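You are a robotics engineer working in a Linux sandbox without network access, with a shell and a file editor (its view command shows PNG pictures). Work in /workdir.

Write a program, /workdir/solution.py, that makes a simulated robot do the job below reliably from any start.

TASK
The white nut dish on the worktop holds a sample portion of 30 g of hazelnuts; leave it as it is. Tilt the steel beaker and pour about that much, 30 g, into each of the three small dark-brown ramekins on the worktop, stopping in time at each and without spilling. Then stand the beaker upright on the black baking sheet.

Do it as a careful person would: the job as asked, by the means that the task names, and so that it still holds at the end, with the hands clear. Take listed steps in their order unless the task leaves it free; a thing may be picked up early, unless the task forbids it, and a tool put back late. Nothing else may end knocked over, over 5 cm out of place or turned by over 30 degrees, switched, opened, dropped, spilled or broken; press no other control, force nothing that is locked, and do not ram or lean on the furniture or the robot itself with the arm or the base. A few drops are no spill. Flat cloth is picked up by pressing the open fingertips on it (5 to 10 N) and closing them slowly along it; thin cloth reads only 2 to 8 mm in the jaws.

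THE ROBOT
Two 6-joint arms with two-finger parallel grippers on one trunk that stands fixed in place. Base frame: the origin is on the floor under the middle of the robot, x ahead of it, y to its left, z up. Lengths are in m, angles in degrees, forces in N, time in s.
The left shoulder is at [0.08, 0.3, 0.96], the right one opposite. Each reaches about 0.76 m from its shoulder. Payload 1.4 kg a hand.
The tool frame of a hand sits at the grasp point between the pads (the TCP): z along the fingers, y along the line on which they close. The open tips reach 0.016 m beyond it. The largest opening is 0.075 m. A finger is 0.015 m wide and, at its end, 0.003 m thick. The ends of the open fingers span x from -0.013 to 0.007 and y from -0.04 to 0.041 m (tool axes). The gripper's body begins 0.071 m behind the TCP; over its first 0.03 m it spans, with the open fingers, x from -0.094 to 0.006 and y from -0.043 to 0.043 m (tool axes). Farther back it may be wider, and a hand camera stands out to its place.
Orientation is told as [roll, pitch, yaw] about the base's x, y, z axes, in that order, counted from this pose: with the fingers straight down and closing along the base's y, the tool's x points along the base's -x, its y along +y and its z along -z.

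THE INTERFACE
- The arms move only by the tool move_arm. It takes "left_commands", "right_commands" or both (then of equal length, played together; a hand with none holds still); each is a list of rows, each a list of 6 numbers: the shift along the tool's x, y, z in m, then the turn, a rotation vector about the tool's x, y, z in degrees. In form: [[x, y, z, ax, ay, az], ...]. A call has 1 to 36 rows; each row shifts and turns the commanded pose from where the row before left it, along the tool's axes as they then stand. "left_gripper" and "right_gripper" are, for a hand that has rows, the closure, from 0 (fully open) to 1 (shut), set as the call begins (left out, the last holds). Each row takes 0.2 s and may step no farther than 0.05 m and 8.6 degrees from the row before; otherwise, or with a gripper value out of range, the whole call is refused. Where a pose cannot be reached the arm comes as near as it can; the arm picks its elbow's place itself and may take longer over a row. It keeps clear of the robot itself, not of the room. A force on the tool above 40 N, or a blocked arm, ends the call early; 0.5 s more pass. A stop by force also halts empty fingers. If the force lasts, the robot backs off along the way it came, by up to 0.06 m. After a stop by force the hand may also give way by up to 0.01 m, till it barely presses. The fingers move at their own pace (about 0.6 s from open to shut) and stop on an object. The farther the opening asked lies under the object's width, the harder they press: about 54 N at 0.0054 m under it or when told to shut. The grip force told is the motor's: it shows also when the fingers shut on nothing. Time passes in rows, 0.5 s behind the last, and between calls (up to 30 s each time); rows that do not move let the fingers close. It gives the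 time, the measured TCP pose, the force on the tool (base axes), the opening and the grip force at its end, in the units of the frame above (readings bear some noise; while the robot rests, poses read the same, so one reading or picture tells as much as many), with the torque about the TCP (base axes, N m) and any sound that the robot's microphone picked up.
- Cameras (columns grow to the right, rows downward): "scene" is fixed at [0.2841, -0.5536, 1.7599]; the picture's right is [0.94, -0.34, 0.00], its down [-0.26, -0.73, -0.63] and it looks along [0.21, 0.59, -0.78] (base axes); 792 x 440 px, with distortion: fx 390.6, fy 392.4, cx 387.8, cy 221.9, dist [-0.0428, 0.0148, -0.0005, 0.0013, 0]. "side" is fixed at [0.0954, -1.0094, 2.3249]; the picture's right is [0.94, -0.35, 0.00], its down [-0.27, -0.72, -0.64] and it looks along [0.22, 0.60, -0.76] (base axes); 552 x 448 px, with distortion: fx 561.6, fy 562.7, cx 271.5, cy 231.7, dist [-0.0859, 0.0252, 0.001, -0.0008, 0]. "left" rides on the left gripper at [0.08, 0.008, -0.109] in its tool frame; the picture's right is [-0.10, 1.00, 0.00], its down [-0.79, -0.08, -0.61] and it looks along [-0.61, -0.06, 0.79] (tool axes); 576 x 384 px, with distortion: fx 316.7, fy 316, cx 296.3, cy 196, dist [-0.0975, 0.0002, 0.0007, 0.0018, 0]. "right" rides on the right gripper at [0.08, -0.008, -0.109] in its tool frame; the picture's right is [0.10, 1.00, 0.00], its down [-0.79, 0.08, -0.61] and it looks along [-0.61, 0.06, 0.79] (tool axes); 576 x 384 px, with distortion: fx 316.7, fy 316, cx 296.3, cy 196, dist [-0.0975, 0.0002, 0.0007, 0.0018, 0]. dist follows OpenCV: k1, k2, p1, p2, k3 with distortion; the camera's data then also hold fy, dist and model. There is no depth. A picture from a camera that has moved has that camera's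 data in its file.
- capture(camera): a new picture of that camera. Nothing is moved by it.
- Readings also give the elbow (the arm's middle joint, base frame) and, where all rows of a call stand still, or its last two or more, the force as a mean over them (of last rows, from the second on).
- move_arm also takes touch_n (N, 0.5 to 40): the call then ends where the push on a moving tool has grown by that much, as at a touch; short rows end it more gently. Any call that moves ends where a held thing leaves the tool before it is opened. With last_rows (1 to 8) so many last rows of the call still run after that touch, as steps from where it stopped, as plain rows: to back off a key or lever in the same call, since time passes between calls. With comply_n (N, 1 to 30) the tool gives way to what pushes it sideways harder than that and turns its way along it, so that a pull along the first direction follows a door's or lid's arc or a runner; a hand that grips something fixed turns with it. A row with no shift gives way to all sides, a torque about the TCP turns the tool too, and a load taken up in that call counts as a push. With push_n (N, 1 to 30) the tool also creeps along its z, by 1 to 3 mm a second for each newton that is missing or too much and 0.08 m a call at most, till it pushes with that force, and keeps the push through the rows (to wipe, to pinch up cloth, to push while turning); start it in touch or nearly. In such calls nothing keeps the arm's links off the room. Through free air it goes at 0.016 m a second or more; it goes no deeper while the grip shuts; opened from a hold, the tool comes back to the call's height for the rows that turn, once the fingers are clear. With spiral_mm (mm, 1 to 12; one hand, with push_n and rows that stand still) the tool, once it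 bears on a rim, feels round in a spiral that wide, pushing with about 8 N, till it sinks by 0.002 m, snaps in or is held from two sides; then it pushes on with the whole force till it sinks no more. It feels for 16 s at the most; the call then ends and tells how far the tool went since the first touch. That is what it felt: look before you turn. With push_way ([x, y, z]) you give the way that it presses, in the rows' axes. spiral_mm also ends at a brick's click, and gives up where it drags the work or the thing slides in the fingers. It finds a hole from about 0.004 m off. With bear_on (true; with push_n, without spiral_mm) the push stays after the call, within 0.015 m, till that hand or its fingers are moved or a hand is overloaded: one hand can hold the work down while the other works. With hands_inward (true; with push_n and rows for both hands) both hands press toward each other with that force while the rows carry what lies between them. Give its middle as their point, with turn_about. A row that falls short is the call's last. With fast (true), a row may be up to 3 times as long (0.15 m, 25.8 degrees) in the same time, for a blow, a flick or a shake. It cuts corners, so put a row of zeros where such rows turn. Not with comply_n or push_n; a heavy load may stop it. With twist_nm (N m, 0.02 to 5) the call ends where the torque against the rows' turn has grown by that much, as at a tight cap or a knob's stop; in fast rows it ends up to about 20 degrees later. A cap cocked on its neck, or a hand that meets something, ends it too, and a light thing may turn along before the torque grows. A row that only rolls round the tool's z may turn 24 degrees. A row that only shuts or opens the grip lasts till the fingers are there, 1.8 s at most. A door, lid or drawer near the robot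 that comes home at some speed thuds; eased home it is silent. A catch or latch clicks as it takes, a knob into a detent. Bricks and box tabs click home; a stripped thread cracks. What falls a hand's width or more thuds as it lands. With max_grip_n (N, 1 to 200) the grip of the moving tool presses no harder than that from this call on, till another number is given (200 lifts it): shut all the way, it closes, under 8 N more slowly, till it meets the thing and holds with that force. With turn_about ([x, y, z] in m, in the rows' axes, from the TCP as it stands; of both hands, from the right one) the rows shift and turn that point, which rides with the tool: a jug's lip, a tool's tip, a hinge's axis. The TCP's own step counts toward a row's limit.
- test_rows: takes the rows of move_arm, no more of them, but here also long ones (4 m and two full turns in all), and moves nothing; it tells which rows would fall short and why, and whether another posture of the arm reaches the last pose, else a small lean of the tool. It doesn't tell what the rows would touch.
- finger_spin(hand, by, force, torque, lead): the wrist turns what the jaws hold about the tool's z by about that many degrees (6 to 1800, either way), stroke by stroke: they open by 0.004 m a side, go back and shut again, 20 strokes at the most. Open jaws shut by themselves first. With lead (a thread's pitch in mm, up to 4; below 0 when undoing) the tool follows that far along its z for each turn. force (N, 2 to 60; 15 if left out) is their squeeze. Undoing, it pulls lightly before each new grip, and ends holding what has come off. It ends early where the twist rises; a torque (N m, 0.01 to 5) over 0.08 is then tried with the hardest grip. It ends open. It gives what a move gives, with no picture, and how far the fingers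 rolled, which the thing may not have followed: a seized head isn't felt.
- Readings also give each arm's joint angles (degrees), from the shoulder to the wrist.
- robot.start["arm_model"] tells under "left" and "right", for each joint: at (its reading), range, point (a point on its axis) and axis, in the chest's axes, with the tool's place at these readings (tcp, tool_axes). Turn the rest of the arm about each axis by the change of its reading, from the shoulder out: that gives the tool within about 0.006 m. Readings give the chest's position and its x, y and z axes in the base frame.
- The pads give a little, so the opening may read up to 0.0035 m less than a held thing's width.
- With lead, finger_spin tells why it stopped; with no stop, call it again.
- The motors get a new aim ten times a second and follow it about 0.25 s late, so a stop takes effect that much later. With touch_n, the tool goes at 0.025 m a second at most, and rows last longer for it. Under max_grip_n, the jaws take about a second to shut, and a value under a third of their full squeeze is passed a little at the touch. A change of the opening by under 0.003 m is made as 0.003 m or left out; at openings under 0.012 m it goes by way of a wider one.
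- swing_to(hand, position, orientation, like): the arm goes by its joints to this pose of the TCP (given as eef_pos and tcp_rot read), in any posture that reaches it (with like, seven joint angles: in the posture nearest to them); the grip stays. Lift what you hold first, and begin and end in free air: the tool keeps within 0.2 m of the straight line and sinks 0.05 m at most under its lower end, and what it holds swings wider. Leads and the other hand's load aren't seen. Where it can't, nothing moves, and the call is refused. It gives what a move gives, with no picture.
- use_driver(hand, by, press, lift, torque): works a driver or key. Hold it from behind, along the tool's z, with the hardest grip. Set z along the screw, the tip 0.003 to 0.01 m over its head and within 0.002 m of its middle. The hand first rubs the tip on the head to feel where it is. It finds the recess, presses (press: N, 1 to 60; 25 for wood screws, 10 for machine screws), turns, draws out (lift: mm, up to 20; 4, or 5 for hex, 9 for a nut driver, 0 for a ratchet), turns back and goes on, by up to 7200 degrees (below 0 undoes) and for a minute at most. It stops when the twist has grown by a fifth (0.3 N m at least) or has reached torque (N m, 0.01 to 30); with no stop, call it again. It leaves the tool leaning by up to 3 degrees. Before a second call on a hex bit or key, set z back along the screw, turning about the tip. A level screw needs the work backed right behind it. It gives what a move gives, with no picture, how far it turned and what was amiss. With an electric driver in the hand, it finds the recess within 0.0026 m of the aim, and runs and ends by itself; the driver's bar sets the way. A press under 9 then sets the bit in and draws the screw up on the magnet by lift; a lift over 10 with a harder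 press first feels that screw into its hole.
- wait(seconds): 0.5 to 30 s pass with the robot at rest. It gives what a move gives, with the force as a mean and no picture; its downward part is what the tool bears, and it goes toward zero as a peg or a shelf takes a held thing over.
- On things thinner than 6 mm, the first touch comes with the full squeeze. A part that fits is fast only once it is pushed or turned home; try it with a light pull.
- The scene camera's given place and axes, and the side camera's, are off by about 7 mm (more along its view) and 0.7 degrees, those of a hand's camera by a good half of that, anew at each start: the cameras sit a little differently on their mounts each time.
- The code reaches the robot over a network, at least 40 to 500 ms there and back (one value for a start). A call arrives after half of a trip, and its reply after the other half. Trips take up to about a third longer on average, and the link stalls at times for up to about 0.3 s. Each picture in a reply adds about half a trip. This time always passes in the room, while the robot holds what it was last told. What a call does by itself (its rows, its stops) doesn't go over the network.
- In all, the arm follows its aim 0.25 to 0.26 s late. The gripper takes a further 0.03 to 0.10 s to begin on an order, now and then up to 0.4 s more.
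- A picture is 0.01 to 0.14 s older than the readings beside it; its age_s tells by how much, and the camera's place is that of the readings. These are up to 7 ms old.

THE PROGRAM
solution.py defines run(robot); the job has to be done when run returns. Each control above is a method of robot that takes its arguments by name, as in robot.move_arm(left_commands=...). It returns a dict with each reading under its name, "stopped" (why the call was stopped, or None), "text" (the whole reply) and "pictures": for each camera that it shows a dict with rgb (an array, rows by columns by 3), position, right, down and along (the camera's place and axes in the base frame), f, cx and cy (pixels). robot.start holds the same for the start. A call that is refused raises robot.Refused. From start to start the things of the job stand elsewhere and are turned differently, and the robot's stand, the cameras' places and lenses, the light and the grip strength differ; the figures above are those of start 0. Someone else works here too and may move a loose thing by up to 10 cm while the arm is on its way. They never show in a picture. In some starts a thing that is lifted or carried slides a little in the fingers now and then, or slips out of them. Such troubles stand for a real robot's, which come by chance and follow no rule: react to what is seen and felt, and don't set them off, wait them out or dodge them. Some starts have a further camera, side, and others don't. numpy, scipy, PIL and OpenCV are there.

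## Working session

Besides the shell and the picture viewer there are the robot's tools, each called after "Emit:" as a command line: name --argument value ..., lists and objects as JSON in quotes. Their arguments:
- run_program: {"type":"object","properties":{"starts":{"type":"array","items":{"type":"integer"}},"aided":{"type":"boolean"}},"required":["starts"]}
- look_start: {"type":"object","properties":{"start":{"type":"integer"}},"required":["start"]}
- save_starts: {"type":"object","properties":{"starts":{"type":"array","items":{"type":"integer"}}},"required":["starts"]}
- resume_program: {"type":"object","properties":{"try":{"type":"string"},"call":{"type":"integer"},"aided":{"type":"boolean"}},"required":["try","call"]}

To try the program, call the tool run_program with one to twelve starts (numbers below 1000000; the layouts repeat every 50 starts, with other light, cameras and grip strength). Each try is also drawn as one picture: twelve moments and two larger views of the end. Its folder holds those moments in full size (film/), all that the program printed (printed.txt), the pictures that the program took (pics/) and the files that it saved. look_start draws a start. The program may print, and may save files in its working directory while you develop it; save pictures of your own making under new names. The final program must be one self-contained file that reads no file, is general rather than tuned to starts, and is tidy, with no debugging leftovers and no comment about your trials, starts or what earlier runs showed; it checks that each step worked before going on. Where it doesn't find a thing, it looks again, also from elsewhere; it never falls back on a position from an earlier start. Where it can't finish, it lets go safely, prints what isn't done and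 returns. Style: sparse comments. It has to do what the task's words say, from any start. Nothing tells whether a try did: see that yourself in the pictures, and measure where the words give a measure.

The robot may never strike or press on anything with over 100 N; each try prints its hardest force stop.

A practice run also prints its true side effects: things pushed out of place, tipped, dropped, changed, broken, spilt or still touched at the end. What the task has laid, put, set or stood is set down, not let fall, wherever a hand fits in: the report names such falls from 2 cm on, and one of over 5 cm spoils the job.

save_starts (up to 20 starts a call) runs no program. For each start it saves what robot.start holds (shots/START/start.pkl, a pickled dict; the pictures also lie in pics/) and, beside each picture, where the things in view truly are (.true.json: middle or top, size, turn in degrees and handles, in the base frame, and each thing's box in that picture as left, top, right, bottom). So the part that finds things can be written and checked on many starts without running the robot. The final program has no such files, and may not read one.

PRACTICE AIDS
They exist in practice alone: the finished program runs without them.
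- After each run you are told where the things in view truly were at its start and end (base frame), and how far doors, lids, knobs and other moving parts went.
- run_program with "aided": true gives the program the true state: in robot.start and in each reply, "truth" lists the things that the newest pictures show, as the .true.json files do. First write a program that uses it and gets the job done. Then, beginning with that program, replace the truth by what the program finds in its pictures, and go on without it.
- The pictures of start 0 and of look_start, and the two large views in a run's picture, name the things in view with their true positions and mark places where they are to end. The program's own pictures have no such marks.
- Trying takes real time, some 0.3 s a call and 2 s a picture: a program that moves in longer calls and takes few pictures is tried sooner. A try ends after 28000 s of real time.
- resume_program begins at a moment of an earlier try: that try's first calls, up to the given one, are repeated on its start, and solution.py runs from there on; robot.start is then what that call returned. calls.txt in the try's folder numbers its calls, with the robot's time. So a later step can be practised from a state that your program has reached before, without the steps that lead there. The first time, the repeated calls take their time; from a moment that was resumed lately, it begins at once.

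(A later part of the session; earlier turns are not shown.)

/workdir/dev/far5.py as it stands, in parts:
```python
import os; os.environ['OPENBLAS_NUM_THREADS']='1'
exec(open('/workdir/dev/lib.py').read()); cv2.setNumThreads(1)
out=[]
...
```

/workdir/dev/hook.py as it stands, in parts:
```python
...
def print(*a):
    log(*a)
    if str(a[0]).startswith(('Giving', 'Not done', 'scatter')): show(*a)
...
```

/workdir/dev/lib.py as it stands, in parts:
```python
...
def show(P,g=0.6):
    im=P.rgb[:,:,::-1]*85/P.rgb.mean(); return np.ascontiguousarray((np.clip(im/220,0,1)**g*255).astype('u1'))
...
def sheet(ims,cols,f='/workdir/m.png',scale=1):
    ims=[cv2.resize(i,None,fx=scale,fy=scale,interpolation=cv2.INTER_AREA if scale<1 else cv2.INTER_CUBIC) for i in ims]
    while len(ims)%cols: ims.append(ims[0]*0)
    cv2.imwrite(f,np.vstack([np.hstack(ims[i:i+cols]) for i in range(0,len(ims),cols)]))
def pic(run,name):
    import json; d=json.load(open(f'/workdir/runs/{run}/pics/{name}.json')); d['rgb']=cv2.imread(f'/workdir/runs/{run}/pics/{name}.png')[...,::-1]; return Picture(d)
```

```bash
cd /workdir && cat src/f_job.py; cut -c1-130 src/f_zz_weights.py | head -8; echo ...; tail -5 src/f_zz_weights.py | cut -c1-130
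```

```text
FIRST_TILT, LAST_TILT = 83.0, 125.0
OVERVIEWS = (('left', 0.52, 0.0), ('right', 0.48, -0.28), ('left', 0.46, 0.18), ('right', 0.52, -0.12),
             ('left', 0.58, 0.2), ('right', 0.62, -0.3), ('left', 0.64, 0.06), ('left', 0.44, -0.06))


class Doser:
    """Chooses the tilt of each shake from what the shakes before it have given."""

    def __init__(self):
        self.hand = self.grip = None
        self.tilt, self.reached, self.running = FIRST_TILT, FIRST_TILT, False

    def begin(self, hand):
        """A new grip starts from less tilt, more so in the other hand: each has its own errors."""
        if hand is not self.hand:
            self.reached -= 5
        if hand.grip is not self.grip:
            self.tilt, self.running = max(self.reached + hand.grip.lost_tilt - 4, FIRST_TILT), False
        self.hand, self.grip = hand, hand.grip

    def learn(self, grams, dose):
        """More tilt while nothing comes; less after a dose, as nuts that have begun to run come more easily."""
        self.reached = max(self.reached, self.tilt - self.grip.lost_tilt)
        self.running |= dose >= 3
        if dose >= 3:
            self.tilt -= dose * np.interp(grams, (8, 20), (0, 0.28))
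        elif dose < 2:
            self.tilt += np.interp(grams, (3, 12, 22) if self.running else (16, 20, 26), (2, 1.5, 0.8))


class Job:
    """Keeps the places of the things as the fixed cameras have them; shift leads to the working hand's places."""

    def __init__(self, robot):
        self.robot = robot
        self.left, self.right = self.hands = Hand(robot, 'left'), Hand(robot, 'right')
        self.ramekins = self.beaker = self.sheet = None
        self.shift, self.confirmed = np.zeros(2), False
        self.grams, self.too_far, self.hand_overs, self.on_sheet = np.zeros(3), set(), 0, False
        self.doser, self.least_overhang = Doser(), 0.003

    @property
    def holder(self):
        return next((hand for hand in self.hands if hand.grip), None)

    @property
    def unfilled(self):
        return [k for k in range(3) if self.grams[k] < ENOUGH - 1]

    @property
    def obstacles(self):
        return self.ramekins + self.shift, Sheet(self.sheet.middle + self.shift, self.sheet.yaw)

    def look_around(self, beaker_within=np.inf):
        pictures = [Picture(self.robot.capture(camera=name)['pictures'][name])
                    for name in ('scene', 'side') if name in self.robot.start['pictures']]
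        views = list(OVERVIEWS)
        while True:
            ramekins, beaker, sheet = survey(pictures, () if self.ramekins is None else self.ramekins)
            self.sheet = sheet or self.sheet
            if beaker is not None and (self.beaker is None or not self.holder and distance(beaker, self.beaker) < beaker_within):
                self.beaker = beaker
            if self.ramekins is None and len(ramekins) >= 3:
                self.ramekins = np.array(ramekins[:3])
            elif self.ramekins is not None and ramekins:
                moves = np.minimum(distance(self.ramekins[:, None], np.array(ramekins)), 0.125)
                for old, new in zip(*linear_sum_assignment(moves)):
                    if moves[old, new] < 0.125:
                        self.ramekins[old] = ramekins[new]
            if self.ramekins is not None and self.beaker is not None and self.sheet:
                return
            if not views:
                raise Hopeless('the beaker, the three ramekins and the sheet were not all found')
            name, x, y = views.pop(0)
            hand = getattr(self, name)
            pictures.append(hand.look_down(np.array([x, y, TOP]), 0.44))
            hand.park()

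    def sighted(self, seen, known):
        if distance(seen, known + self.shift) > 0.04 and not (self.confirmed and distance(seen, known) < 0.08):
            raise Trouble('something has been moved')
        self.shift, self.confirmed = seen[:2] - known, False

    def rim_of(self, hand, k):
        return at_height(self.ramekins[k] + self.shift, TOP + RAMEKIN_HEIGHT + hand.rise)

    def reaches(self, hand, k):
        return hand is self.left or (k not in self.too_far and can_fill(hand.hand, self.rim_of(hand, k)))

    @property
    def wanted(self):
        return self.right if all(self.reaches(self.right, k) for k in self.unfilled) else self.left

    def put(self, hand, spot, heading, **options):
        self.beaker = spot[:2] - self.shift
        mouth = hand.put(spot, heading, **options)
        self.beaker = mouth[:2] - self.shift
        return mouth

    def stand_back(self, hand):
        hand.park()
        self.look_around(beaker_within=0.06)

    def take(self):
        """Picks the beaker up with the hand that needs it, or with the other where that one gets at it better.

        A beaker that is too far off for a firm grip is drawn nearer instead."""
        def awkwardness(hand):
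            grip, _, room = choose_grip(hand.hand, at_height(self.beaker + self.shift, TOP + BEAKER_HEIGHT), *self.obstacles)
            return (max(grip.stretch, 0.3) + 30 * max(AMPLE_ROOM - room, 0) + 0.15 * hand.misses
                    - (0.07 + 0.35 * self.hand_overs) * (hand is self.wanted))

        hand = min(self.hands, key=awkwardness)
        mouth = hand.see_beaker(self.beaker + self.shift)
        if mouth is None:
            self.beaker = None
            raise Trouble('the beaker is not where it was seen')
        if self.confirmed and distance(mouth, self.beaker) > 0.06:  # the close look counts for more than the far one
            self.beaker = mouth[:2] - self.shift
        self.sighted(mouth, self.beaker)
        grip, heading, _ = choose_grip(hand.hand, mouth, *self.obstacles, min(DEEP_STRETCH + 0.1 * hand.misses, 0))
        hand.misses += 1
        mouth = hand.grasp(mouth, heading, grip)
        hand.misses = 0
        if hand.grip.stretch > FIRM_STRETCH:
            spot = nearer_spot(mouth, heading, *self.obstacles)
            hand.draw(mouth, spot, heading)
            self.beaker = spot[:2] - self.shift
            return self.stand_back(hand)
        hand.lift(mouth, heading)
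        if not hand.holds_well():
            self.put(hand, mouth, heading, hover=0.03)
            self.stand_back(hand)

    def hand_over(self, hand, taker):
        height = TOP + BEAKER_HEIGHT + hand.rise
        place = relay_spot(hand.hand, hand.grip, taker.hand, height, *self.obstacles)
        if place is None:
            spot = at_height(self.beaker + self.shift, height)
            place = spot, approach(hand.hand, hand.grip, spot, *self.obstacles)[0]
        self.hand_overs += 1
        self.least_overhang -= 0.002 * (hand is taker)
        self.put(hand, *place)
        self.stand_back(hand)

    def fit_to_pour(self, hand, slack=1.0):
        trusted = hand.grip is self.doser.grip or hand.grip.stretch < DEEP_STRETCH + 0.08
        return hand.holds_well(slack) and hand.grip.overhang > self.least_overhang - 0.008 * trusted

    def fill(self, hand, k):
        """Shakes nuts in, a few at a time, till there is a portion or the grip needs renewing."""
        rim = hand.see_ramekin(self.rim_of(hand, k))
        self.sighted(rim.place, self.ramekins[k])
        if hand is self.right and not can_fill(hand.hand, rim.place):
            self.too_far.add(k)
            return
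        self.grams[k] = max(self.grams[k] - 1, hand.portion(rim))
        self.doser.begin(hand)
        self.hand_overs, chosen_at = 0, -np.inf
        while self.grams[k] < ENOUGH and self.fit_to_pour(hand):
            tilt = self.doser.tilt
            if tilt > chosen_at + 10:
                (stance, room), chosen_at = pouring_stance(hand.hand, hand.grip, rim.place, tilt), tilt
            if tilt > LAST_TILT or room < -6:
                raise Hopeless('no more nuts come out of the beaker')
            hand.shake(rim.place, stance, tilt, rim.place + np.c_[self.ramekins - self.ramekins[k], np.zeros(3)])
            rim = hand.see_ramekin(rim.place, arrived=True)
            self.sighted(rim.place, self.ramekins[k])
            before = self.grams[k]
            self.grams[k] = max(before - 1, hand.portion(rim))
            self.doser.learn(self.grams[k], self.grams[k] - before)
        hand.tip_back()

    def finish(self, hand):
        sheet = hand.see_sheet(self.sheet.middle + self.shift)
        if sheet is None:
            raise Trouble('the baking sheet is not where it was seen')
        self.sheet = Sheet(sheet.middle - self.shift, sheet.yaw)
        place = sheet_spot(hand.hand, hand.grip, sheet, TOP + BEAKER_HEIGHT + hand.rise, self.obstacles[0])
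        if place is None:
            raise Trouble('the baking sheet is out of reach')
        mouth = self.put(hand, *place)
        self.on_sheet = (hand.see_sheet(sheet.middle) or sheet).gap(mouth) < -BEAKER_FOOT
        hand.park()

    def step(self):
        hand = self.holder
        if hand is None:
            return self.take()
        near = [k for k in self.unfilled if self.reaches(hand, k)]
        proven = hand.grip is self.doser.grip
        if near and self.fit_to_pour(hand, 0.6 if proven else 1):
            fullness = self.grams if proven else -self.grams  # the first dose of a new grip may be a large one
            self.fill(hand, max(near, key=lambda k: (fullness[k], distance(self.ramekins[k], arm_base(hand.hand)))))
        elif not self.unfilled and hand is self.right:
            self.finish(hand)
        else:
            self.hand_over(hand, self.wanted)

    def recover(self):
        for hand in self.hands:
            if not hand.parked:
                hand.recover()
        self.look_around()
        self.confirmed = True

    def do(self):
        for hand in self.hands:
            hand.go(PARKED + 15 * hand.aside)
            hand.parked = True
        self.look_around()
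        action, progress, idle = self.step, 0.0, 0
        while not self.on_sheet:
            try:
                action()
                action = self.step
            except Trouble as trouble:
                print(f'Looking again: {trouble}.')
                action, idle = self.recover, idle + 2
            progress, idle = (self.grams.sum(), 0) if self.grams.sum() > progress + 4 else (progress, idle + 1)
            if idle > 50:
                raise Hopeless('the job makes no headway')

    def give_up(self):
        """Stands the beaker on the sheet, or else anywhere free, and takes the hands away."""
        for action in (lambda hand: hand.parked or hand.recover(),
                       lambda hand: hand.grip and hand is self.right and self.finish(hand),
                       lambda hand: hand.grip and self.hand_over(hand, hand), Hand.park):
            for hand in self.hands:
                try:
                    action(hand)
                except (Trouble, self.robot.Refused) as trouble:
                    print(f'While letting go: {trouble}.')


def run(robot):
    job = Job(robot)
    try:
        job.do()
    except (Trouble, Hopeless, robot.Refused) as trouble:
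        print(f'Giving up: {trouble}.')
        job.give_up()
    print('Estimated portions:', ', '.join(f'{grams:.0f} g' for grams in job.grams))
    if job.unfilled:
        print(f'Not done: {len(job.unfilled)} of the ramekins lack their portion.')
    if not job.on_sheet:
        print('Not done: the beaker is not known to stand on the baking sheet.')


# The nut counter: kernel size, stride, dilation, outputs and weight scale of each layer, then the weights as bytes.

NET_LAYERS = (
    (4, 2, 1, 16, 0.6491),
    (3, 1, 1, 16, 0.4057),
    (4, 2, 1, 24, 0.6685),
...
5BvB82M6{F6bt<X@dghA3kCiR5CQxW1swDZAQ25B0r=n%2mA904Gjzf@d^hK`vv?T<QeB5`55~b;r<x!75V`b;{@yz5h?l&7zGdq?E?ED4-p#p0si3u01E#N
0sICJ_WJ+|>K66~A@l$L5(D=D>HhQ%3oP>o8s!J{><i)W^8^Xq1m55P<N@9e@CO?X@A~x!^zZ=*9Rl_Q<^}m175)(f=KAsn{s;5l`UmV4{s;f(<n`C^-|p=L
`~mm`66@*+_5Jw#3-kj82M!4K?)(_o_Wi)`8vy0o0RI~LGY0kd`v2_r1p)jM3H;9e7WwV~?FbqF8~z0n6#feZ0}uxP4E_-VC=37c3bOPWhth#o02>Z8E7dVB
IxPIs05%*u)h6j*<bPl0GX
"""
```

Emit:
run_program --starts '[140,153,156,162,167,171,174,179,183,186,193,200]' --aided false

```text
start 140: the program ran to its end; ended at 311 s after 162 calls; force stops 0; side effects: none; picture: runs/040_start140/film.png
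truly, at the start (base frame, m): steel beaker middle [0.71, 0.003, 0.983], turned -156.0 degrees; ramekin middle [0.46, 0.104, 0.941], turned -100.0 degrees; ramekin middle [0.605, 0.279, 0.941], turned -16.0 degrees; ramekin middle [0.658, 0.127, 0.941], turned 57.0 degrees; small baking sheet middle [0.608, -0.209, 0.929], turned 170.0 degrees; bowl cupboard drawer middle [0.649, 0.3, 0.792], slid to 0.0 (shut 0.0, open 0.41); food box cupboard drawer middle [0.65, -0.215, 0.793], slid to 0.0 (shut 0.0, open 0.41)
truly, at the end (base frame, m): steel beaker middle [0.592, -0.2, 0.987], turned -113.0 degrees; ramekin middle [0.46, 0.104, 0.941], turned -100.0 degrees; ramekin middle [0.605, 0.279, 0.941], turned -16.0 degrees; ramekin middle [0.658, 0.127, 0.941], turned 57.0 degrees; small baking sheet middle [0.608, -0.209, 0.929], turned 170.0 degrees
truly, parts that move: bowl cupboard drawer slides from 0 (shut) to 410 (open) mm: 0 at the start, 0 to 0 on the way, 0 at the end; food box cupboard drawer slides from 0 (shut) to 410 (open) mm: 0 at the start, 0 to 0 on the way, 0 at the end; switch turns from 0 (shut) to 14 (open) degrees: 0 at the start, 0 to 0 on the way, 0 at the end; lid turns from 0 (shut) to 82 (open) degrees: -0 at the start, -0 to -0 on the way, -0 at the end
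Estimated portions: 31 g, 30 g, 29 g

start 153: the program ran to its end; ended at 466 s after 212 calls; force stops 0; side effects: none; picture: runs/040_start153/film.png
truly, at the start (base frame, m): steel beaker middle [0.581, -0.151, 0.983], turned 46.0 degrees; ramekin middle [0.47, -0.025, 0.941], turned -176.0 degrees; ramekin middle [0.523, 0.204, 0.941], turned 3.0 degrees; ramekin middle [0.617, 0.026, 0.941], turned -174.0 degrees; small baking sheet middle [0.563, -0.347, 0.93], turned 94.0 degrees; food box cupboard drawer middle [0.6, -0.265, 0.793], slid to 0.0 (shut 0.0, open 0.41); bowl cupboard drawer middle [0.599, 0.25, 0.792], slid to 0.0 (shut 0.0, open 0.41); front right hob knob middle [0.391, 0.66, 0.805], turned to -0.0 degrees (shut 0.0, open 240.0); back right hob knob middle [0.391, 0.735, 0.805], turned to -0.0 degrees (shut 0.0, open 240.0)
truly, at the end (base frame, m): steel beaker middle [0.581, -0.338, 0.988], turned 25.0 degrees; ramekin middle [0.47, -0.025, 0.941], turned -176.0 degrees; ramekin middle [0.523, 0.204, 0.941], turned 3.0 degrees; ramekin middle [0.617, 0.026, 0.941], turned -174.0 degrees; small baking sheet middle [0.563, -0.347, 0.93], turned 94.0 degrees; food box cupboard drawer middle [0.6, -0.265, 0.793], slid to 0.0 (shut 0.0, open 0.41); bowl cupboard drawer middle [0.599, 0.25, 0.792], slid to 0.0 (shut 0.0, open 0.41)
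truly, parts that move: food box cupboard drawer slides from 0 (shut) to 410 (open) mm: 0 at the start, 0 to 0 on the way, 0 at the end; bowl cupboard drawer slides from 0 (shut) to 410 (open) mm: 0 at the start, 0 to 0 on the way, 0 at the end; front right hob knob turns from 0 (shut) to 240 (open) degrees: -0 at the start, -0 to -0 on the way, -0 at the end; back right hob knob turns from 0 (shut) to 240 (open) degrees: -0 at the start, -0 to -0 on the way, -0 at the end; lid turns from 0 (shut) to 82 (open) degrees: -0 at the start, -0 to -0 on the way, -0 at the end; switch turns from 0 (shut) to 14 (open) degrees: 0 at the start, 0 to 0 on the way, 0 at the end; lid turns from 0 (shut) to 82 (open) degrees: -0 at the start, -0 to -0 on the way, -0 at the end
Estimated portions: 26 g, 32 g, 28 g

start 156: the program ran to its end; ended at 449 s after 218 calls; force stops 0; side effects: none; picture: runs/040_start156/film.png
truly, at the start (base frame, m): steel beaker middle [0.609, -0.034, 0.983], turned -12.0 degrees; ramekin middle [0.464, 0.008, 0.941], turned 52.0 degrees; ramekin middle [0.427, 0.244, 0.941], turned 16.0 degrees; ramekin middle [0.631, 0.121, 0.941], turned -6.0 degrees; small baking sheet middle [0.466, -0.279, 0.929], turned 0.0 degrees; bowl cupboard drawer middle [0.599, 0.25, 0.792], slid to 0.0 (shut 0.0, open 0.41); front right hob knob middle [0.391, 0.66, 0.805], turned to -0.0 degrees (shut 0.0, open 240.0)
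truly, at the end (base frame, m): steel beaker middle [0.491, -0.284, 0.987], turned -24.0 degrees; ramekin middle [0.464, 0.008, 0.941], turned 52.0 degrees; ramekin middle [0.427, 0.244, 0.941], turned 16.0 degrees; ramekin middle [0.631, 0.121, 0.941], turned -6.0 degrees; small baking sheet middle [0.466, -0.279, 0.929], turned 0.0 degrees; front right hob knob middle [0.391, 0.66, 0.805], turned to -0.0 degrees (shut 0.0, open 240.0); food box cupboard drawer middle [0.6, -0.265, 0.793], slid to 0.0 (shut 0.0, open 0.41); bowl cupboard drawer middle [0.599, 0.25, 0.792], slid to 0.0 (shut 0.0, open 0.41)
truly, parts that move: bowl cupboard drawer slides from 0 (shut) to 410 (open) mm: 0 at the start, 0 to 0 on the way, 0 at the end; front right hob knob turns from 0 (shut) to 240 (open) degrees: -0 at the start, -0 to -0 on the way, -0 at the end; food box cupboard drawer slides from 0 (shut) to 410 (open) mm: 0 at the start, 0 to 0 on the way, 0 at the end; switch turns from 0 (shut) to 14 (open) degrees: 0 at the start, 0 to 0 on the way, 0 at the end; lid turns from 0 (shut) to 82 (open) degrees: -0 at the start, -0 to -0 on the way, -0 at the end; lid turns from 0 (shut) to 82 (open) degrees: -0 at the start, -0 to -0 on the way, -0 at the end
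Estimated portions: 29 g, 30 g, 27 g

start 162: the program ran to its end; ended at 363 s after 168 calls; force stops 0; side effects: none; picture: runs/040_start162/film.png
truly, at the start (base frame, m): steel beaker middle [0.735, -0.11, 0.983], turned -162.0 degrees; ramekin middle [0.474, 0.011, 0.941], turned 164.0 degrees; ramekin middle [0.608, 0.223, 0.941], turned 55.0 degrees; ramekin middle [0.666, 0.073, 0.941], turned 162.0 degrees; small baking sheet middle [0.548, -0.295, 0.929], turned -4.0 degrees; bowl cupboard drawer middle [0.649, 0.3, 0.792], slid to 0.0 (shut 0.0, open 0.41); food box cupboard drawer middle [0.65, -0.215, 0.793], slid to 0.0 (shut 0.0, open 0.41)
truly, at the end (base frame, m): steel beaker middle [0.542, -0.279, 0.987], turned -174.0 degrees; ramekin middle [0.474, 0.011, 0.941], turned 164.0 degrees; ramekin middle [0.608, 0.223, 0.941], turned 55.0 degrees; ramekin middle [0.666, 0.073, 0.941], turned 162.0 degrees; small baking sheet middle [0.548, -0.295, 0.929], turned -4.0 degrees
truly, parts that move: bowl cupboard drawer slides from 0 (shut) to 410 (open) mm: 0 at the start, 0 to 0 on the way, 0 at the end; food box cupboard drawer slides from 0 (shut) to 410 (open) mm: 0 at the start, 0 to 0 on the way, 0 at the end; switch turns from 0 (shut) to 14 (open) degrees: 0 at the start, 0 to 0 on the way, 0 at the end; lid turns from 0 (shut) to 82 (open) degrees: -0 at the start, -0 to -0 on the way, -0 at the end; lid turns from 0 (shut) to 82 (open) degrees: -0 at the start, -0 to -0 on the way, -0 at the end
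Estimated portions: 30 g, 31 g, 28 g

start 167: the program ran to its end; ended at 255 s after 140 calls; force stops 0; side effects: none; picture: runs/040_start167/film.png
truly, at the start (base frame, m): steel beaker middle [0.596, -0.069, 0.983], turned -55.0 degrees; ramekin middle [0.416, 0.054, 0.941], turned -55.0 degrees; ramekin middle [0.412, 0.269, 0.941], turned 53.0 degrees; ramekin middle [0.565, 0.139, 0.941], turned 97.0 degrees; small baking sheet middle [0.575, -0.3, 0.93], turned 140.0 degrees; bowl cupboard drawer middle [0.549, 0.3, 0.792], slid to 0.0 (shut 0.0, open 0.41); nut dish middle [0.71, 0.13, 0.943], turned 0.0 degrees
truly, at the end (base frame, m): steel beaker middle [0.573, -0.287, 0.988], turned -30.0 degrees; ramekin middle [0.416, 0.054, 0.941], turned -55.0 degrees; ramekin middle [0.412, 0.269, 0.941], turned 53.0 degrees; ramekin middle [0.565, 0.139, 0.941], turned 97.0 degrees; small baking sheet middle [0.575, -0.3, 0.93], turned 140.0 degrees; bowl cupboard drawer middle [0.549, 0.3, 0.792], slid to 0.0 (shut 0.0, open 0.41); food box cupboard drawer middle [0.55, -0.215, 0.793], slid to 0.0 (shut 0.0, open 0.41)
truly, parts that move: bowl cupboard drawer slides from 0 (shut) to 410 (open) mm: 0 at the start, 0 to 0 on the way, 0 at the end; food box cupboard drawer slides from 0 (shut) to 410 (open) mm: 0 at the start, 0 to 0 on the way, 0 at the end; switch turns from 0 (shut) to 14 (open) degrees: 0 at the start, 0 to 0 on the way, 0 at the end; lid turns from 0 (shut) to 82 (open) degrees: -0 at the start, -0 to -0 on the way, -0 at the end
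Estimated portions: 27 g, 27 g, 27 g

start 171: the program ran to its end; ended at 564 s after 324 calls; force stops 0; side effects: none; picture: runs/040_start171/film.png
truly, at the start (base frame, m): steel beaker middle [0.758, -0.144, 0.983], turned 140.0 degrees; ramekin middle [0.626, -0.015, 0.941], turned -178.0 degrees; ramekin middle [0.613, 0.236, 0.941], turned -99.0 degrees; ramekin middle [0.658, 0.12, 0.941], turned -96.0 degrees; small baking sheet middle [0.532, -0.347, 0.929], turned -6.0 degrees; food box cupboard drawer middle [0.65, -0.265, 0.793], slid to 0.0 (shut 0.0, open 0.41); bowl cupboard drawer middle [0.649, 0.25, 0.792], slid to 0.0 (shut 0.0, open 0.41)
truly, at the end (base frame, m): steel beaker middle [0.544, -0.35, 0.987], turned 103.0 degrees; ramekin middle [0.626, -0.015, 0.941], turned -178.0 degrees; ramekin middle [0.613, 0.236, 0.941], turned -99.0 degrees; ramekin middle [0.658, 0.12, 0.941], turned -95.0 degrees; small baking sheet middle [0.532, -0.347, 0.929], turned -6.0 degrees; front right hob knob middle [0.441, 0.66, 0.805], turned to -0.0 degrees (shut 0.0, open 240.0)
truly, parts that move: food box cupboard drawer slides from 0 (shut) to 410 (open) mm: 0 at the start, 0 to 0 on the way, 0 at the end; bowl cupboard drawer slides from 0 (shut) to 410 (open) mm: 0 at the start, 0 to 0 on the way, 0 at the end; front right hob knob turns from 0 (shut) to 240 (open) degrees: -0 at the start, -0 to -0 on the way, -0 at the end; switch turns from 0 (shut) to 14 (open) degrees: 0 at the start, 0 to 0 on the way, 0 at the end; lid turns from 0 (shut) to 82 (open) degrees: -0 at the start, -0 to -0 on the way, -0 at the end
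Estimated portions: 28 g, 27 g, 29 g

start 174: the program ran to its end; ended at 426 s after 198 calls; force stops 0; side effects: none; picture: runs/040_start174/film.png
truly, at the start (base frame, m): steel beaker middle [0.707, -0.115, 0.983], turned -73.0 degrees; ramekin middle [0.503, -0.036, 0.941], turned 69.0 degrees; ramekin middle [0.568, 0.186, 0.941], turned 72.0 degrees; ramekin middle [0.62, 0.036, 0.941], turned 91.0 degrees; small baking sheet middle [0.498, -0.307, 0.929], turned -178.0 degrees; bowl cupboard drawer middle [0.599, 0.25, 0.792], slid to 0.0 (shut 0.0, open 0.41); front right hob knob middle [0.391, 0.66, 0.805], turned to -0.0 degrees (shut 0.0, open 240.0)
truly, at the end (base frame, m): steel beaker middle [0.518, -0.301, 0.987], turned -73.0 degrees; ramekin middle [0.503, -0.036, 0.941], turned 69.0 degrees; ramekin middle [0.568, 0.186, 0.941], turned 72.0 degrees; ramekin middle [0.62, 0.036, 0.941], turned 91.0 degrees; small baking sheet middle [0.498, -0.307, 0.929], turned -178.0 degrees; front right hob knob middle [0.391, 0.66, 0.805], turned to -0.0 degrees (shut 0.0, open 240.0); food box cupboard drawer middle [0.6, -0.265, 0.793], slid to 0.0 (shut 0.0, open 0.41); bowl cupboard drawer middle [0.599, 0.25, 0.792], slid to 0.0 (shut 0.0, open 0.41)
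truly, parts that move: bowl cupboard drawer slides from 0 (shut) to 410 (open) mm: 0 at the start, 0 to 0 on the way, 0 at the end; front right hob knob turns from 0 (shut) to 240 (open) degrees: -0 at the start, -0 to -0 on the way, -0 at the end; food box cupboard drawer slides from 0 (shut) to 410 (open) mm: 0 at the start, 0 to 0 on the way, 0 at the end; switch turns from 0 (shut) to 14 (open) degrees: 0 at the start, 0 to 0 on the way, 0 at the end; lid turns from 0 (shut) to 82 (open) degrees: -0 at the start, -0 to -0 on the way, -0 at the end
Estimated portions: 28 g, 29 g, 28 g

start 179: the program ran to its end; ended at 567 s after 273 calls; force stops 0; side effects: none; picture: runs/040_start179/film.png
truly, at the start (base frame, m): steel beaker middle [0.613, -0.208, 0.983], turned 23.0 degrees; ramekin middle [0.567, -0.076, 0.941], turned 12.0 degrees; ramekin middle [0.56, 0.126, 0.941], turned 90.0 degrees; ramekin middle [0.688, 0.061, 0.941], turned 92.0 degrees; small baking sheet middle [0.59, -0.414, 0.929], turned 2.0 degrees; front right hob knob middle [0.441, 0.61, 0.805], turned to -0.0 degrees (shut 0.0, open 240.0); food box cupboard drawer middle [0.65, -0.315, 0.793], slid to 0.0 (shut 0.0, open 0.41); bowl cupboard drawer middle [0.649, 0.2, 0.792], slid to 0.0 (shut 0.0, open 0.41)
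truly, at the end (base frame, m): steel beaker middle [0.605, -0.429, 0.987], turned 7.0 degrees; ramekin middle [0.567, -0.076, 0.941], turned 12.0 degrees; ramekin middle [0.56, 0.126, 0.941], turned 90.0 degrees; ramekin middle [0.688, 0.061, 0.941], turned 92.0 degrees; small baking sheet middle [0.59, -0.414, 0.929], turned 2.0 degrees; front right hob knob middle [0.441, 0.61, 0.805], turned to -0.0 degrees (shut 0.0, open 240.0); back right hob knob middle [0.441, 0.685, 0.805], turned to -0.0 degrees (shut 0.0, open 240.0)
truly, parts that move: front right hob knob turns from 0 (shut) to 240 (open) degrees: -0 at the start, -0 to -0 on the way, -0 at the end; food box cupboard drawer slides from 0 (shut) to 410 (open) mm: 0 at the start, 0 to 0 on the way, 0 at the end; bowl cupboard drawer slides from 0 (shut) to 410 (open) mm: 0 at the start, 0 to 0 on the way, 0 at the end; back right hob knob turns from 0 (shut) to 240 (open) degrees: -0 at the start, -0 to -0 on the way, -0 at the end; lid turns from 0 (shut) to 82 (open) degrees: -0 at the start, -0 to -0 on the way, -0 at the end; switch turns from 0 (shut) to 14 (open) degrees: 0 at the start, 0 to 0 on the way, 0 at the end
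Looking again: the right arm was stopped: stopped in row 17 (right hand): the arm was blocked; the commanded pose is now the measured one.
Estimated portions: 28 g, 29 g, 29 g

start 183: the program ran to its end; ended at 229 s after 120 calls; force stops 0; side effects: none; picture: runs/040_start183/film.png
truly, at the start (base frame, m): steel beaker middle [0.708, -0.161, 0.983], turned -134.0 degrees; ramekin middle [0.492, -0.127, 0.941], turned -144.0 degrees; ramekin middle [0.498, 0.122, 0.941], turned -66.0 degrees; ramekin middle [0.667, -0.037, 0.941], turned 10.0 degrees; small baking sheet middle [0.567, -0.355, 0.929], turned -159.0 degrees; front right hob knob middle [0.441, 0.61, 0.805], turned to -0.0 degrees (shut 0.0, open 240.0); food box cupboard drawer middle [0.65, -0.315, 0.793], slid to 0.0 (shut 0.0, open 0.41); bowl cupboard drawer middle [0.649, 0.2, 0.792], slid to 0.0 (shut 0.0, open 0.41)
truly, at the end (base frame, m): steel beaker middle [0.581, -0.357, 0.987], turned 159.0 degrees; ramekin middle [0.492, -0.127, 0.941], turned -144.0 degrees; ramekin middle [0.498, 0.122, 0.941], turned -66.0 degrees; ramekin middle [0.667, -0.037, 0.941], turned 10.0 degrees; small baking sheet middle [0.567, -0.355, 0.929], turned -159.0 degrees; front right hob knob middle [0.441, 0.61, 0.805], turned to -0.0 degrees (shut 0.0, open 240.0)
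truly, parts that move: front right hob knob turns from 0 (shut) to 240 (open) degrees: -0 at the start, -0 to -0 on the way, -0 at the end; food box cupboard drawer slides from 0 (shut) to 410 (open) mm: 0 at the start, 0 to 0 on the way, 0 at the end; bowl cupboard drawer slides from 0 (shut) to 410 (open) mm: 0 at the start, 0 to 0 on the way, 0 at the end; switch turns from 0 (shut) to 14 (open) degrees: 0 at the start, 0 to 0 on the way, 0 at the end; lid turns from 0 (shut) to 82 (open) degrees: -0 at the start, -0 to -0 on the way, -0 at the end; lid turns from 0 (shut) to 82 (open) degrees: -0 at the start, -0 to -0 on the way, -0 at the end
Estimated portions: 29 g, 27 g, 28 g

start 186: the program ran to its end; ended at 511 s after 281 calls; force stops 0; side effects: none; picture: runs/040_start186/film.png
truly, at the start (base frame, m): steel beaker middle [0.725, -0.059, 0.983], turned -136.0 degrees; ramekin middle [0.551, 0.067, 0.941], turned -151.0 degrees; ramekin middle [0.481, 0.27, 0.941], turned 106.0 degrees; ramekin middle [0.678, 0.152, 0.941], turned -175.0 degrees; small baking sheet middle [0.563, -0.31, 0.93], turned -102.0 degrees; bowl cupboard drawer middle [0.649, 0.3, 0.792], slid to 0.0 (shut 0.0, open 0.41); food box cupboard drawer middle [0.65, -0.215, 0.793], slid to 0.0 (shut 0.0, open 0.41)
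truly, at the end (base frame, m): steel beaker middle [0.568, -0.297, 0.988], turned 171.0 degrees; ramekin middle [0.551, 0.067, 0.941], turned -151.0 degrees; ramekin middle [0.481, 0.27, 0.941], turned 106.0 degrees; ramekin middle [0.678, 0.152, 0.941], turned -175.0 degrees; small baking sheet middle [0.563, -0.31, 0.93], turned -102.0 degrees
truly, parts that move: bowl cupboard drawer slides from 0 (shut) to 410 (open) mm: 0 at the start, 0 to 0 on the way, 0 at the end; food box cupboard drawer slides from 0 (shut) to 410 (open) mm: 0 at the start, 0 to 0 on the way, 0 at the end; switch turns from 0 (shut) to 14 (open) degrees: 0 at the start, 0 to 0 on the way, 0 at the end; lid turns from 0 (shut) to 82 (open) degrees: -0 at the start, -0 to -0 on the way, -0 at the end
Estimated portions: 31 g, 27 g, 28 g

start 193: the program ran to its end; ended at 532 s after 265 calls; force stops 0; side effects: none; picture: runs/040_start193/film.png
truly, at the start (base frame, m): steel beaker middle [0.789, -0.048, 0.983], turned 152.0 degrees; ramekin middle [0.584, 0.136, 0.941], turned -74.0 degrees; ramekin middle [0.672, 0.299, 0.941], turned -1.0 degrees; ramekin middle [0.714, 0.152, 0.941], turned -93.0 degrees; small baking sheet middle [0.597, -0.246, 0.93], turned 157.0 degrees; bowl cupboard drawer middle [0.699, 0.35, 0.792], slid to 0.0 (shut 0.0, open 0.41); food box cupboard drawer middle [0.7, -0.165, 0.793], slid to 0.0 (shut 0.0, open 0.41)
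truly, at the end (base frame, m): steel beaker middle [0.613, -0.231, 0.987], turned 165.0 degrees; ramekin middle [0.584, 0.136, 0.941], turned -74.0 degrees; ramekin middle [0.672, 0.299, 0.941], turned -1.0 degrees; ramekin middle [0.714, 0.152, 0.941], turned -93.0 degrees; small baking sheet middle [0.597, -0.246, 0.93], turned 156.0 degrees
truly, parts that move: bowl cupboard drawer slides from 0 (shut) to 410 (open) mm: 0 at the start, 0 to 0 on the way, 0 at the end; food box cupboard drawer slides from 0 (shut) to 410 (open) mm: 0 at the start, 0 to 0 on the way, 0 at the end; switch turns from 0 (shut) to 14 (open) degrees: 0 at the start, 0 to 0 on the way, 0 at the end; lid turns from 0 (shut) to 82 (open) degrees: -0 at the start, -0 to -0 on the way, -0 at the end
Estimated portions: 30 g, 28 g, 30 g

start 200: the program ran to its end; ended at 351 s after 208 calls; force stops 0; side effects: none; picture: runs/040_start200/film.png
truly, at the start (base frame, m): steel beaker middle [0.697, -0.036, 0.983], turned 83.0 degrees; ramekin middle [0.523, 0.042, 0.941], turned 62.0 degrees; ramekin middle [0.478, 0.288, 0.941], turned -143.0 degrees; ramekin middle [0.646, 0.105, 0.941], turned 174.0 degrees; small baking sheet middle [0.643, -0.268, 0.929], turned 164.0 degrees; bowl cupboard drawer middle [0.649, 0.3, 0.792], slid to 0.0 (shut 0.0, open 0.41); food box cupboard drawer middle [0.65, -0.215, 0.793], slid to 0.0 (shut 0.0, open 0.41)
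truly, at the end (base frame, m): steel beaker middle [0.631, -0.276, 0.987], turned 58.0 degrees; ramekin middle [0.523, 0.042, 0.941], turned 62.0 degrees; ramekin middle [0.478, 0.288, 0.941], turned -143.0 degrees; ramekin middle [0.646, 0.105, 0.941], turned 174.0 degrees; small baking sheet middle [0.643, -0.268, 0.929], turned 164.0 degrees
truly, parts that move: bowl cupboard drawer slides from 0 (shut) to 410 (open) mm: 0 at the start, 0 to 0 on the way, 0 at the end; food box cupboard drawer slides from 0 (shut) to 410 (open) mm: 0 at the start, 0 to 0 on the way, 0 at the end; switch turns from 0 (shut) to 14 (open) degrees: 0 at the start, 0 to 0 on the way, 0 at the end; lid turns from 0 (shut) to 82 (open) degrees: -0 at the start, -0 to -0 on the way, -0 at the end
Estimated portions: 28 g, 31 g, 28 g
```

```bash
cd /workdir && cp solution.py old/solution_040.py && cat dev/lib.py | head -60; ls runs/040_start179 runs/040_start179/film; ls runs/040_start179/pics | wc -l; ls runs/040_start179/pics | tail -5; head -5 runs/040_start179/calls.txt; grep -n -i "block\|stop" runs/040_start179/calls.txt
```

```text
import pickle,glob,sys,re
for _f in ['a_kin','b_arm','c_pic','d_disc','d_far','d_side','d_heap','e_plan','f_zz_weights']: exec(open(f'/workdir/src/{_f}.py').read())
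np.set_printoptions(precision=4,suppress=True,linewidth=170)
def snap(f):
    d=pickle.load(open(f,'rb')); cam=list(d['pictures'])[0]; P=Picture(d['pictures'][cam]); P.d=d; P.cam=cam
    if cam in SIDE:
        s=SIDE[cam]; a=d['readings'][cam+'_joint angles']; P.q=np.array([-s*a[0],a[1],a[3],a[4],s*(a[5]-90),s*a[6]]); P.pose=forward(cam,P.q)[:2]
    return P
def one(run,pat): return snap(glob.glob(f'{run}/snap*{pat}.pkl')[0])
def show(P,g=0.6):
    im=P.rgb[:,:,::-1]*85/P.rgb.mean(); return np.ascontiguousarray((np.clip(im/220,0,1)**g*255).astype('u1'))
def dots(im,P,pts,c=(0,255,0),s=1):
    for p in P.project(np.reshape(pts,(-1,3))): cv2.circle(im,(int(p[0]*s*8+4*(s-1)),int(p[1]*s*8+4*(s-1))),8,c,-1,shift=3)
def sheet(ims,cols,f='/workdir/m.png',scale=1):
    ims=[cv2.resize(i,None,fx=scale,fy=scale,interpolation=cv2.INTER_AREA if scale<1 else cv2.INTER_CUBIC) for i in ims]
    while len(ims)%cols: ims.append(ims[0]*0)
    cv2.imwrite(f,np.vstack([np.hstack(ims[i:i+cols]) for i in range(0,len(ims),cols)]))
def pic(run,name):
    import json; d=json.load(open(f'/workdir/runs/{run}/pics/{name}.json')); d['rgb']=cv2.imread(f'/workdir/runs/{run}/pics/{name}.png')[...,::-1]; return Picture(d)
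runs/040_start179:
calls.txt
film
film.png
pics
printed.txt
solution.py

runs/040_start179/film:
00_0s.png
01_22s.png
02_59s.png
03_80s.png
04_103s.png
05_125s.png
06_184s.png
07_238s.png
08_298s.png
09_360s.png
10_506s.png
11_567s.png
226
305_right.png
311_right.json
311_right.png
314_right.json
314_right.png
1 1.7 s move_arm
2 3.5 s move_arm
3 3.8 s capture
4 4.2 s capture
5 7.5 s move_arm
```

View /workdir/runs/040_start179/film.png

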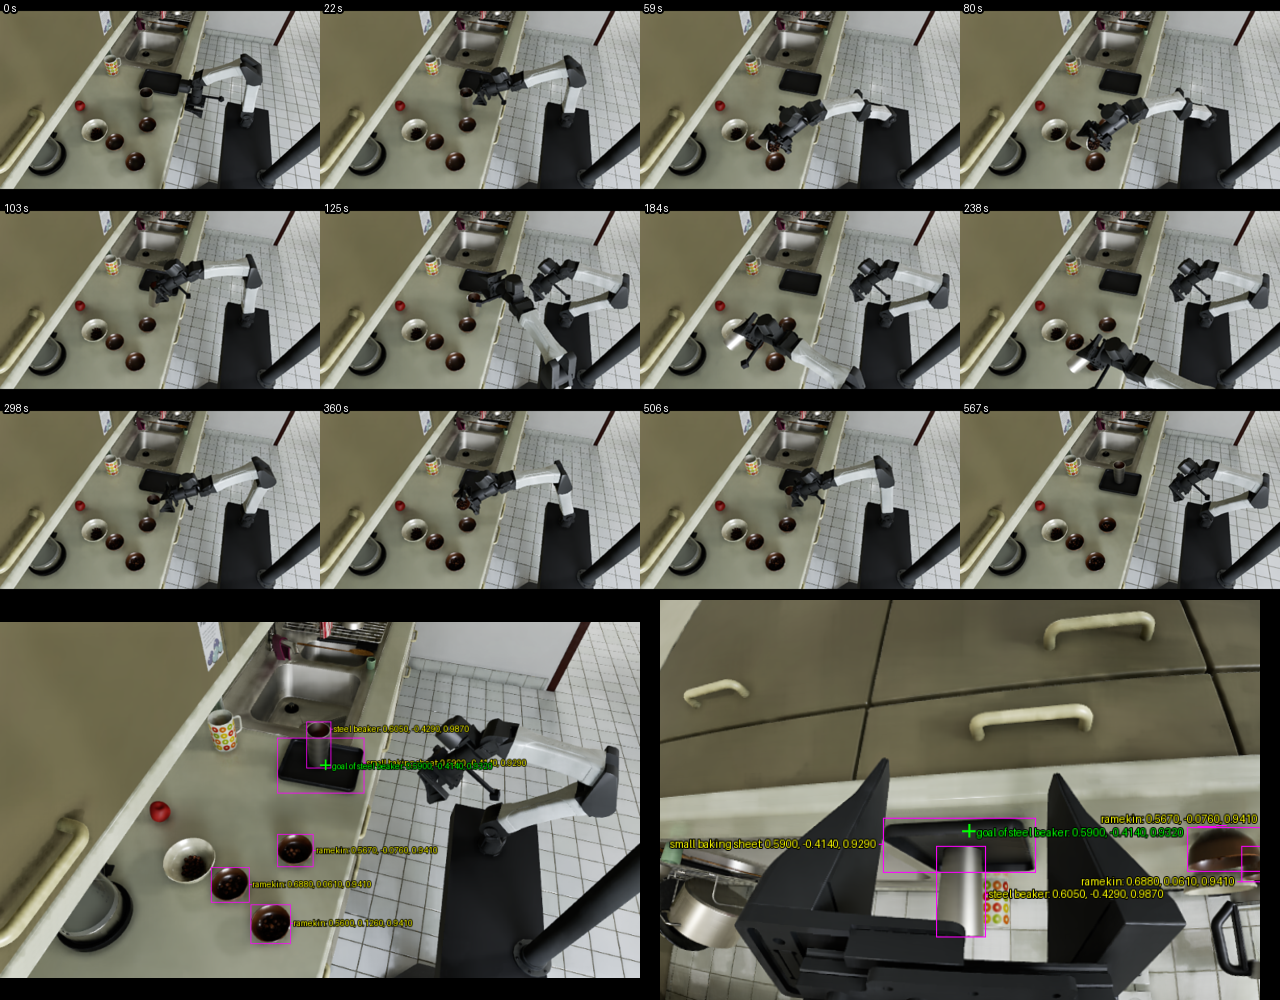

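```bash
cd /workdir && grep -n -B14 -A12 "wait" runs/040_start179/calls.txt; ls runs/040_start179/pics/*.png | xargs -n1 basename | sed 's/.png//' | tr '\n' ' '; cat runs/040_start179/printed.txt
```

```text
16-16 25.0 s move_arm
17-17 26.9 s move_arm
18-18 27.2 s capture
19-19 31.3 s move_arm
20-20 31.6 s capture
21-21 36.9 s move_arm
22-22 37.2 s capture
23-23 42.3 s move_arm
24-24 42.5 s capture
25-25 47.6 s move_arm
26-26 47.9 s capture
27-27 52.9 s move_arm
28-28 53.2 s capture
29-29 58.8 s move_arm
30:30 60.1 s wait
31-31 61.0 s swing_to
32-32 62.2 s move_arm
33-33 67.2 s move_arm
34-34 67.4 s capture
35-35 67.8 s capture
36-36 74.2 s move_arm
37-37 74.5 s capture
38-38 80.2 s move_arm
39-39 80.4 s capture
40-40 85.6 s move_arm
41-41 85.9 s capture
42-42 91.3 s move_arm
000_left 000_right 000_scene 000_side 003_scene 004_side 008_right 012_right 022_right 024_right 027_right 030_right 033_right 036_right 044_scene 045_side 048_right 051_right 054_right 057_right 060_right 064_right 071_right 075_scene 076_side 080_left 087_left 097_left 100_left 102_left 105_left 107_left 110_left 112_left 115_left 117_left 120_left 122_left 125_left 126_left 129_left 131_left 134_left 136_left 138_left 141_left 143_left 145_left 148_left 150_left 151_left 152_left 155_left 162_left 165_scene 166_side 169_right 174_right 180_right 182_right 190_right 193_scene 194_side 197_right 200_right 206_right 208_right 210_right 213_right 215_right 217_right 219_right 222_right 224_right 226_right 228_right 231_right 233_right 235_right 237_right 240_right 242_right 244_right 246_right 249_right 251_right 252_right 253_right 255_right 256_right 257_right 259_right 260_right 261_right 264_right 265_right 267_right 268_right 270_right 271_right 274_right 281_right 284_scene 285_side 288_right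 291_right 296_right 298_right 299_right 303_right 305_right 311_right 314_right Looking again: the right arm was stopped: stopped in row 17 (right hand): the arm was blocked; the commanded pose is now the measured one.
Estimated portions: 28 g, 29 g, 29 g
```

```bash
cd /workdir && cat > dev/fin1.py <<'E'
exec(open('/workdir/dev/lib.py').read())
r='040_start179'
ims=[]
for n in ['024_right','027_right','030_right','033_right','036_right','048_right','051_right','054_right']:
    P=pic(r,n); im=show(P); cv2.putText(im,n,(5,20),0,0.7,(0,255,255),2); ims.append(im); print(n,P.eye)
im=cv2.imread('/workdir/runs/040_start179/film/02_59s.png'); print(im.shape)
ims.append(cv2.resize(im,(576,384)))
sheet(ims,3,scale=0.8)
E
python dev/fin1.py
```

```text
024_right [ 0.5737 -0.0413  1.1411]
027_right [ 0.5756 -0.0351  1.1411]
030_right [ 0.5731 -0.0396  1.1373]
033_right [ 0.5748 -0.0374  1.1482]
036_right [ 0.573  -0.0373  1.1385]
048_right [ 0.5707 -0.0336  1.1502]
051_right [ 0.5742 -0.0326  1.1496]
054_right [ 0.5681 -0.0375  1.1435]
(400, 640, 3)
```

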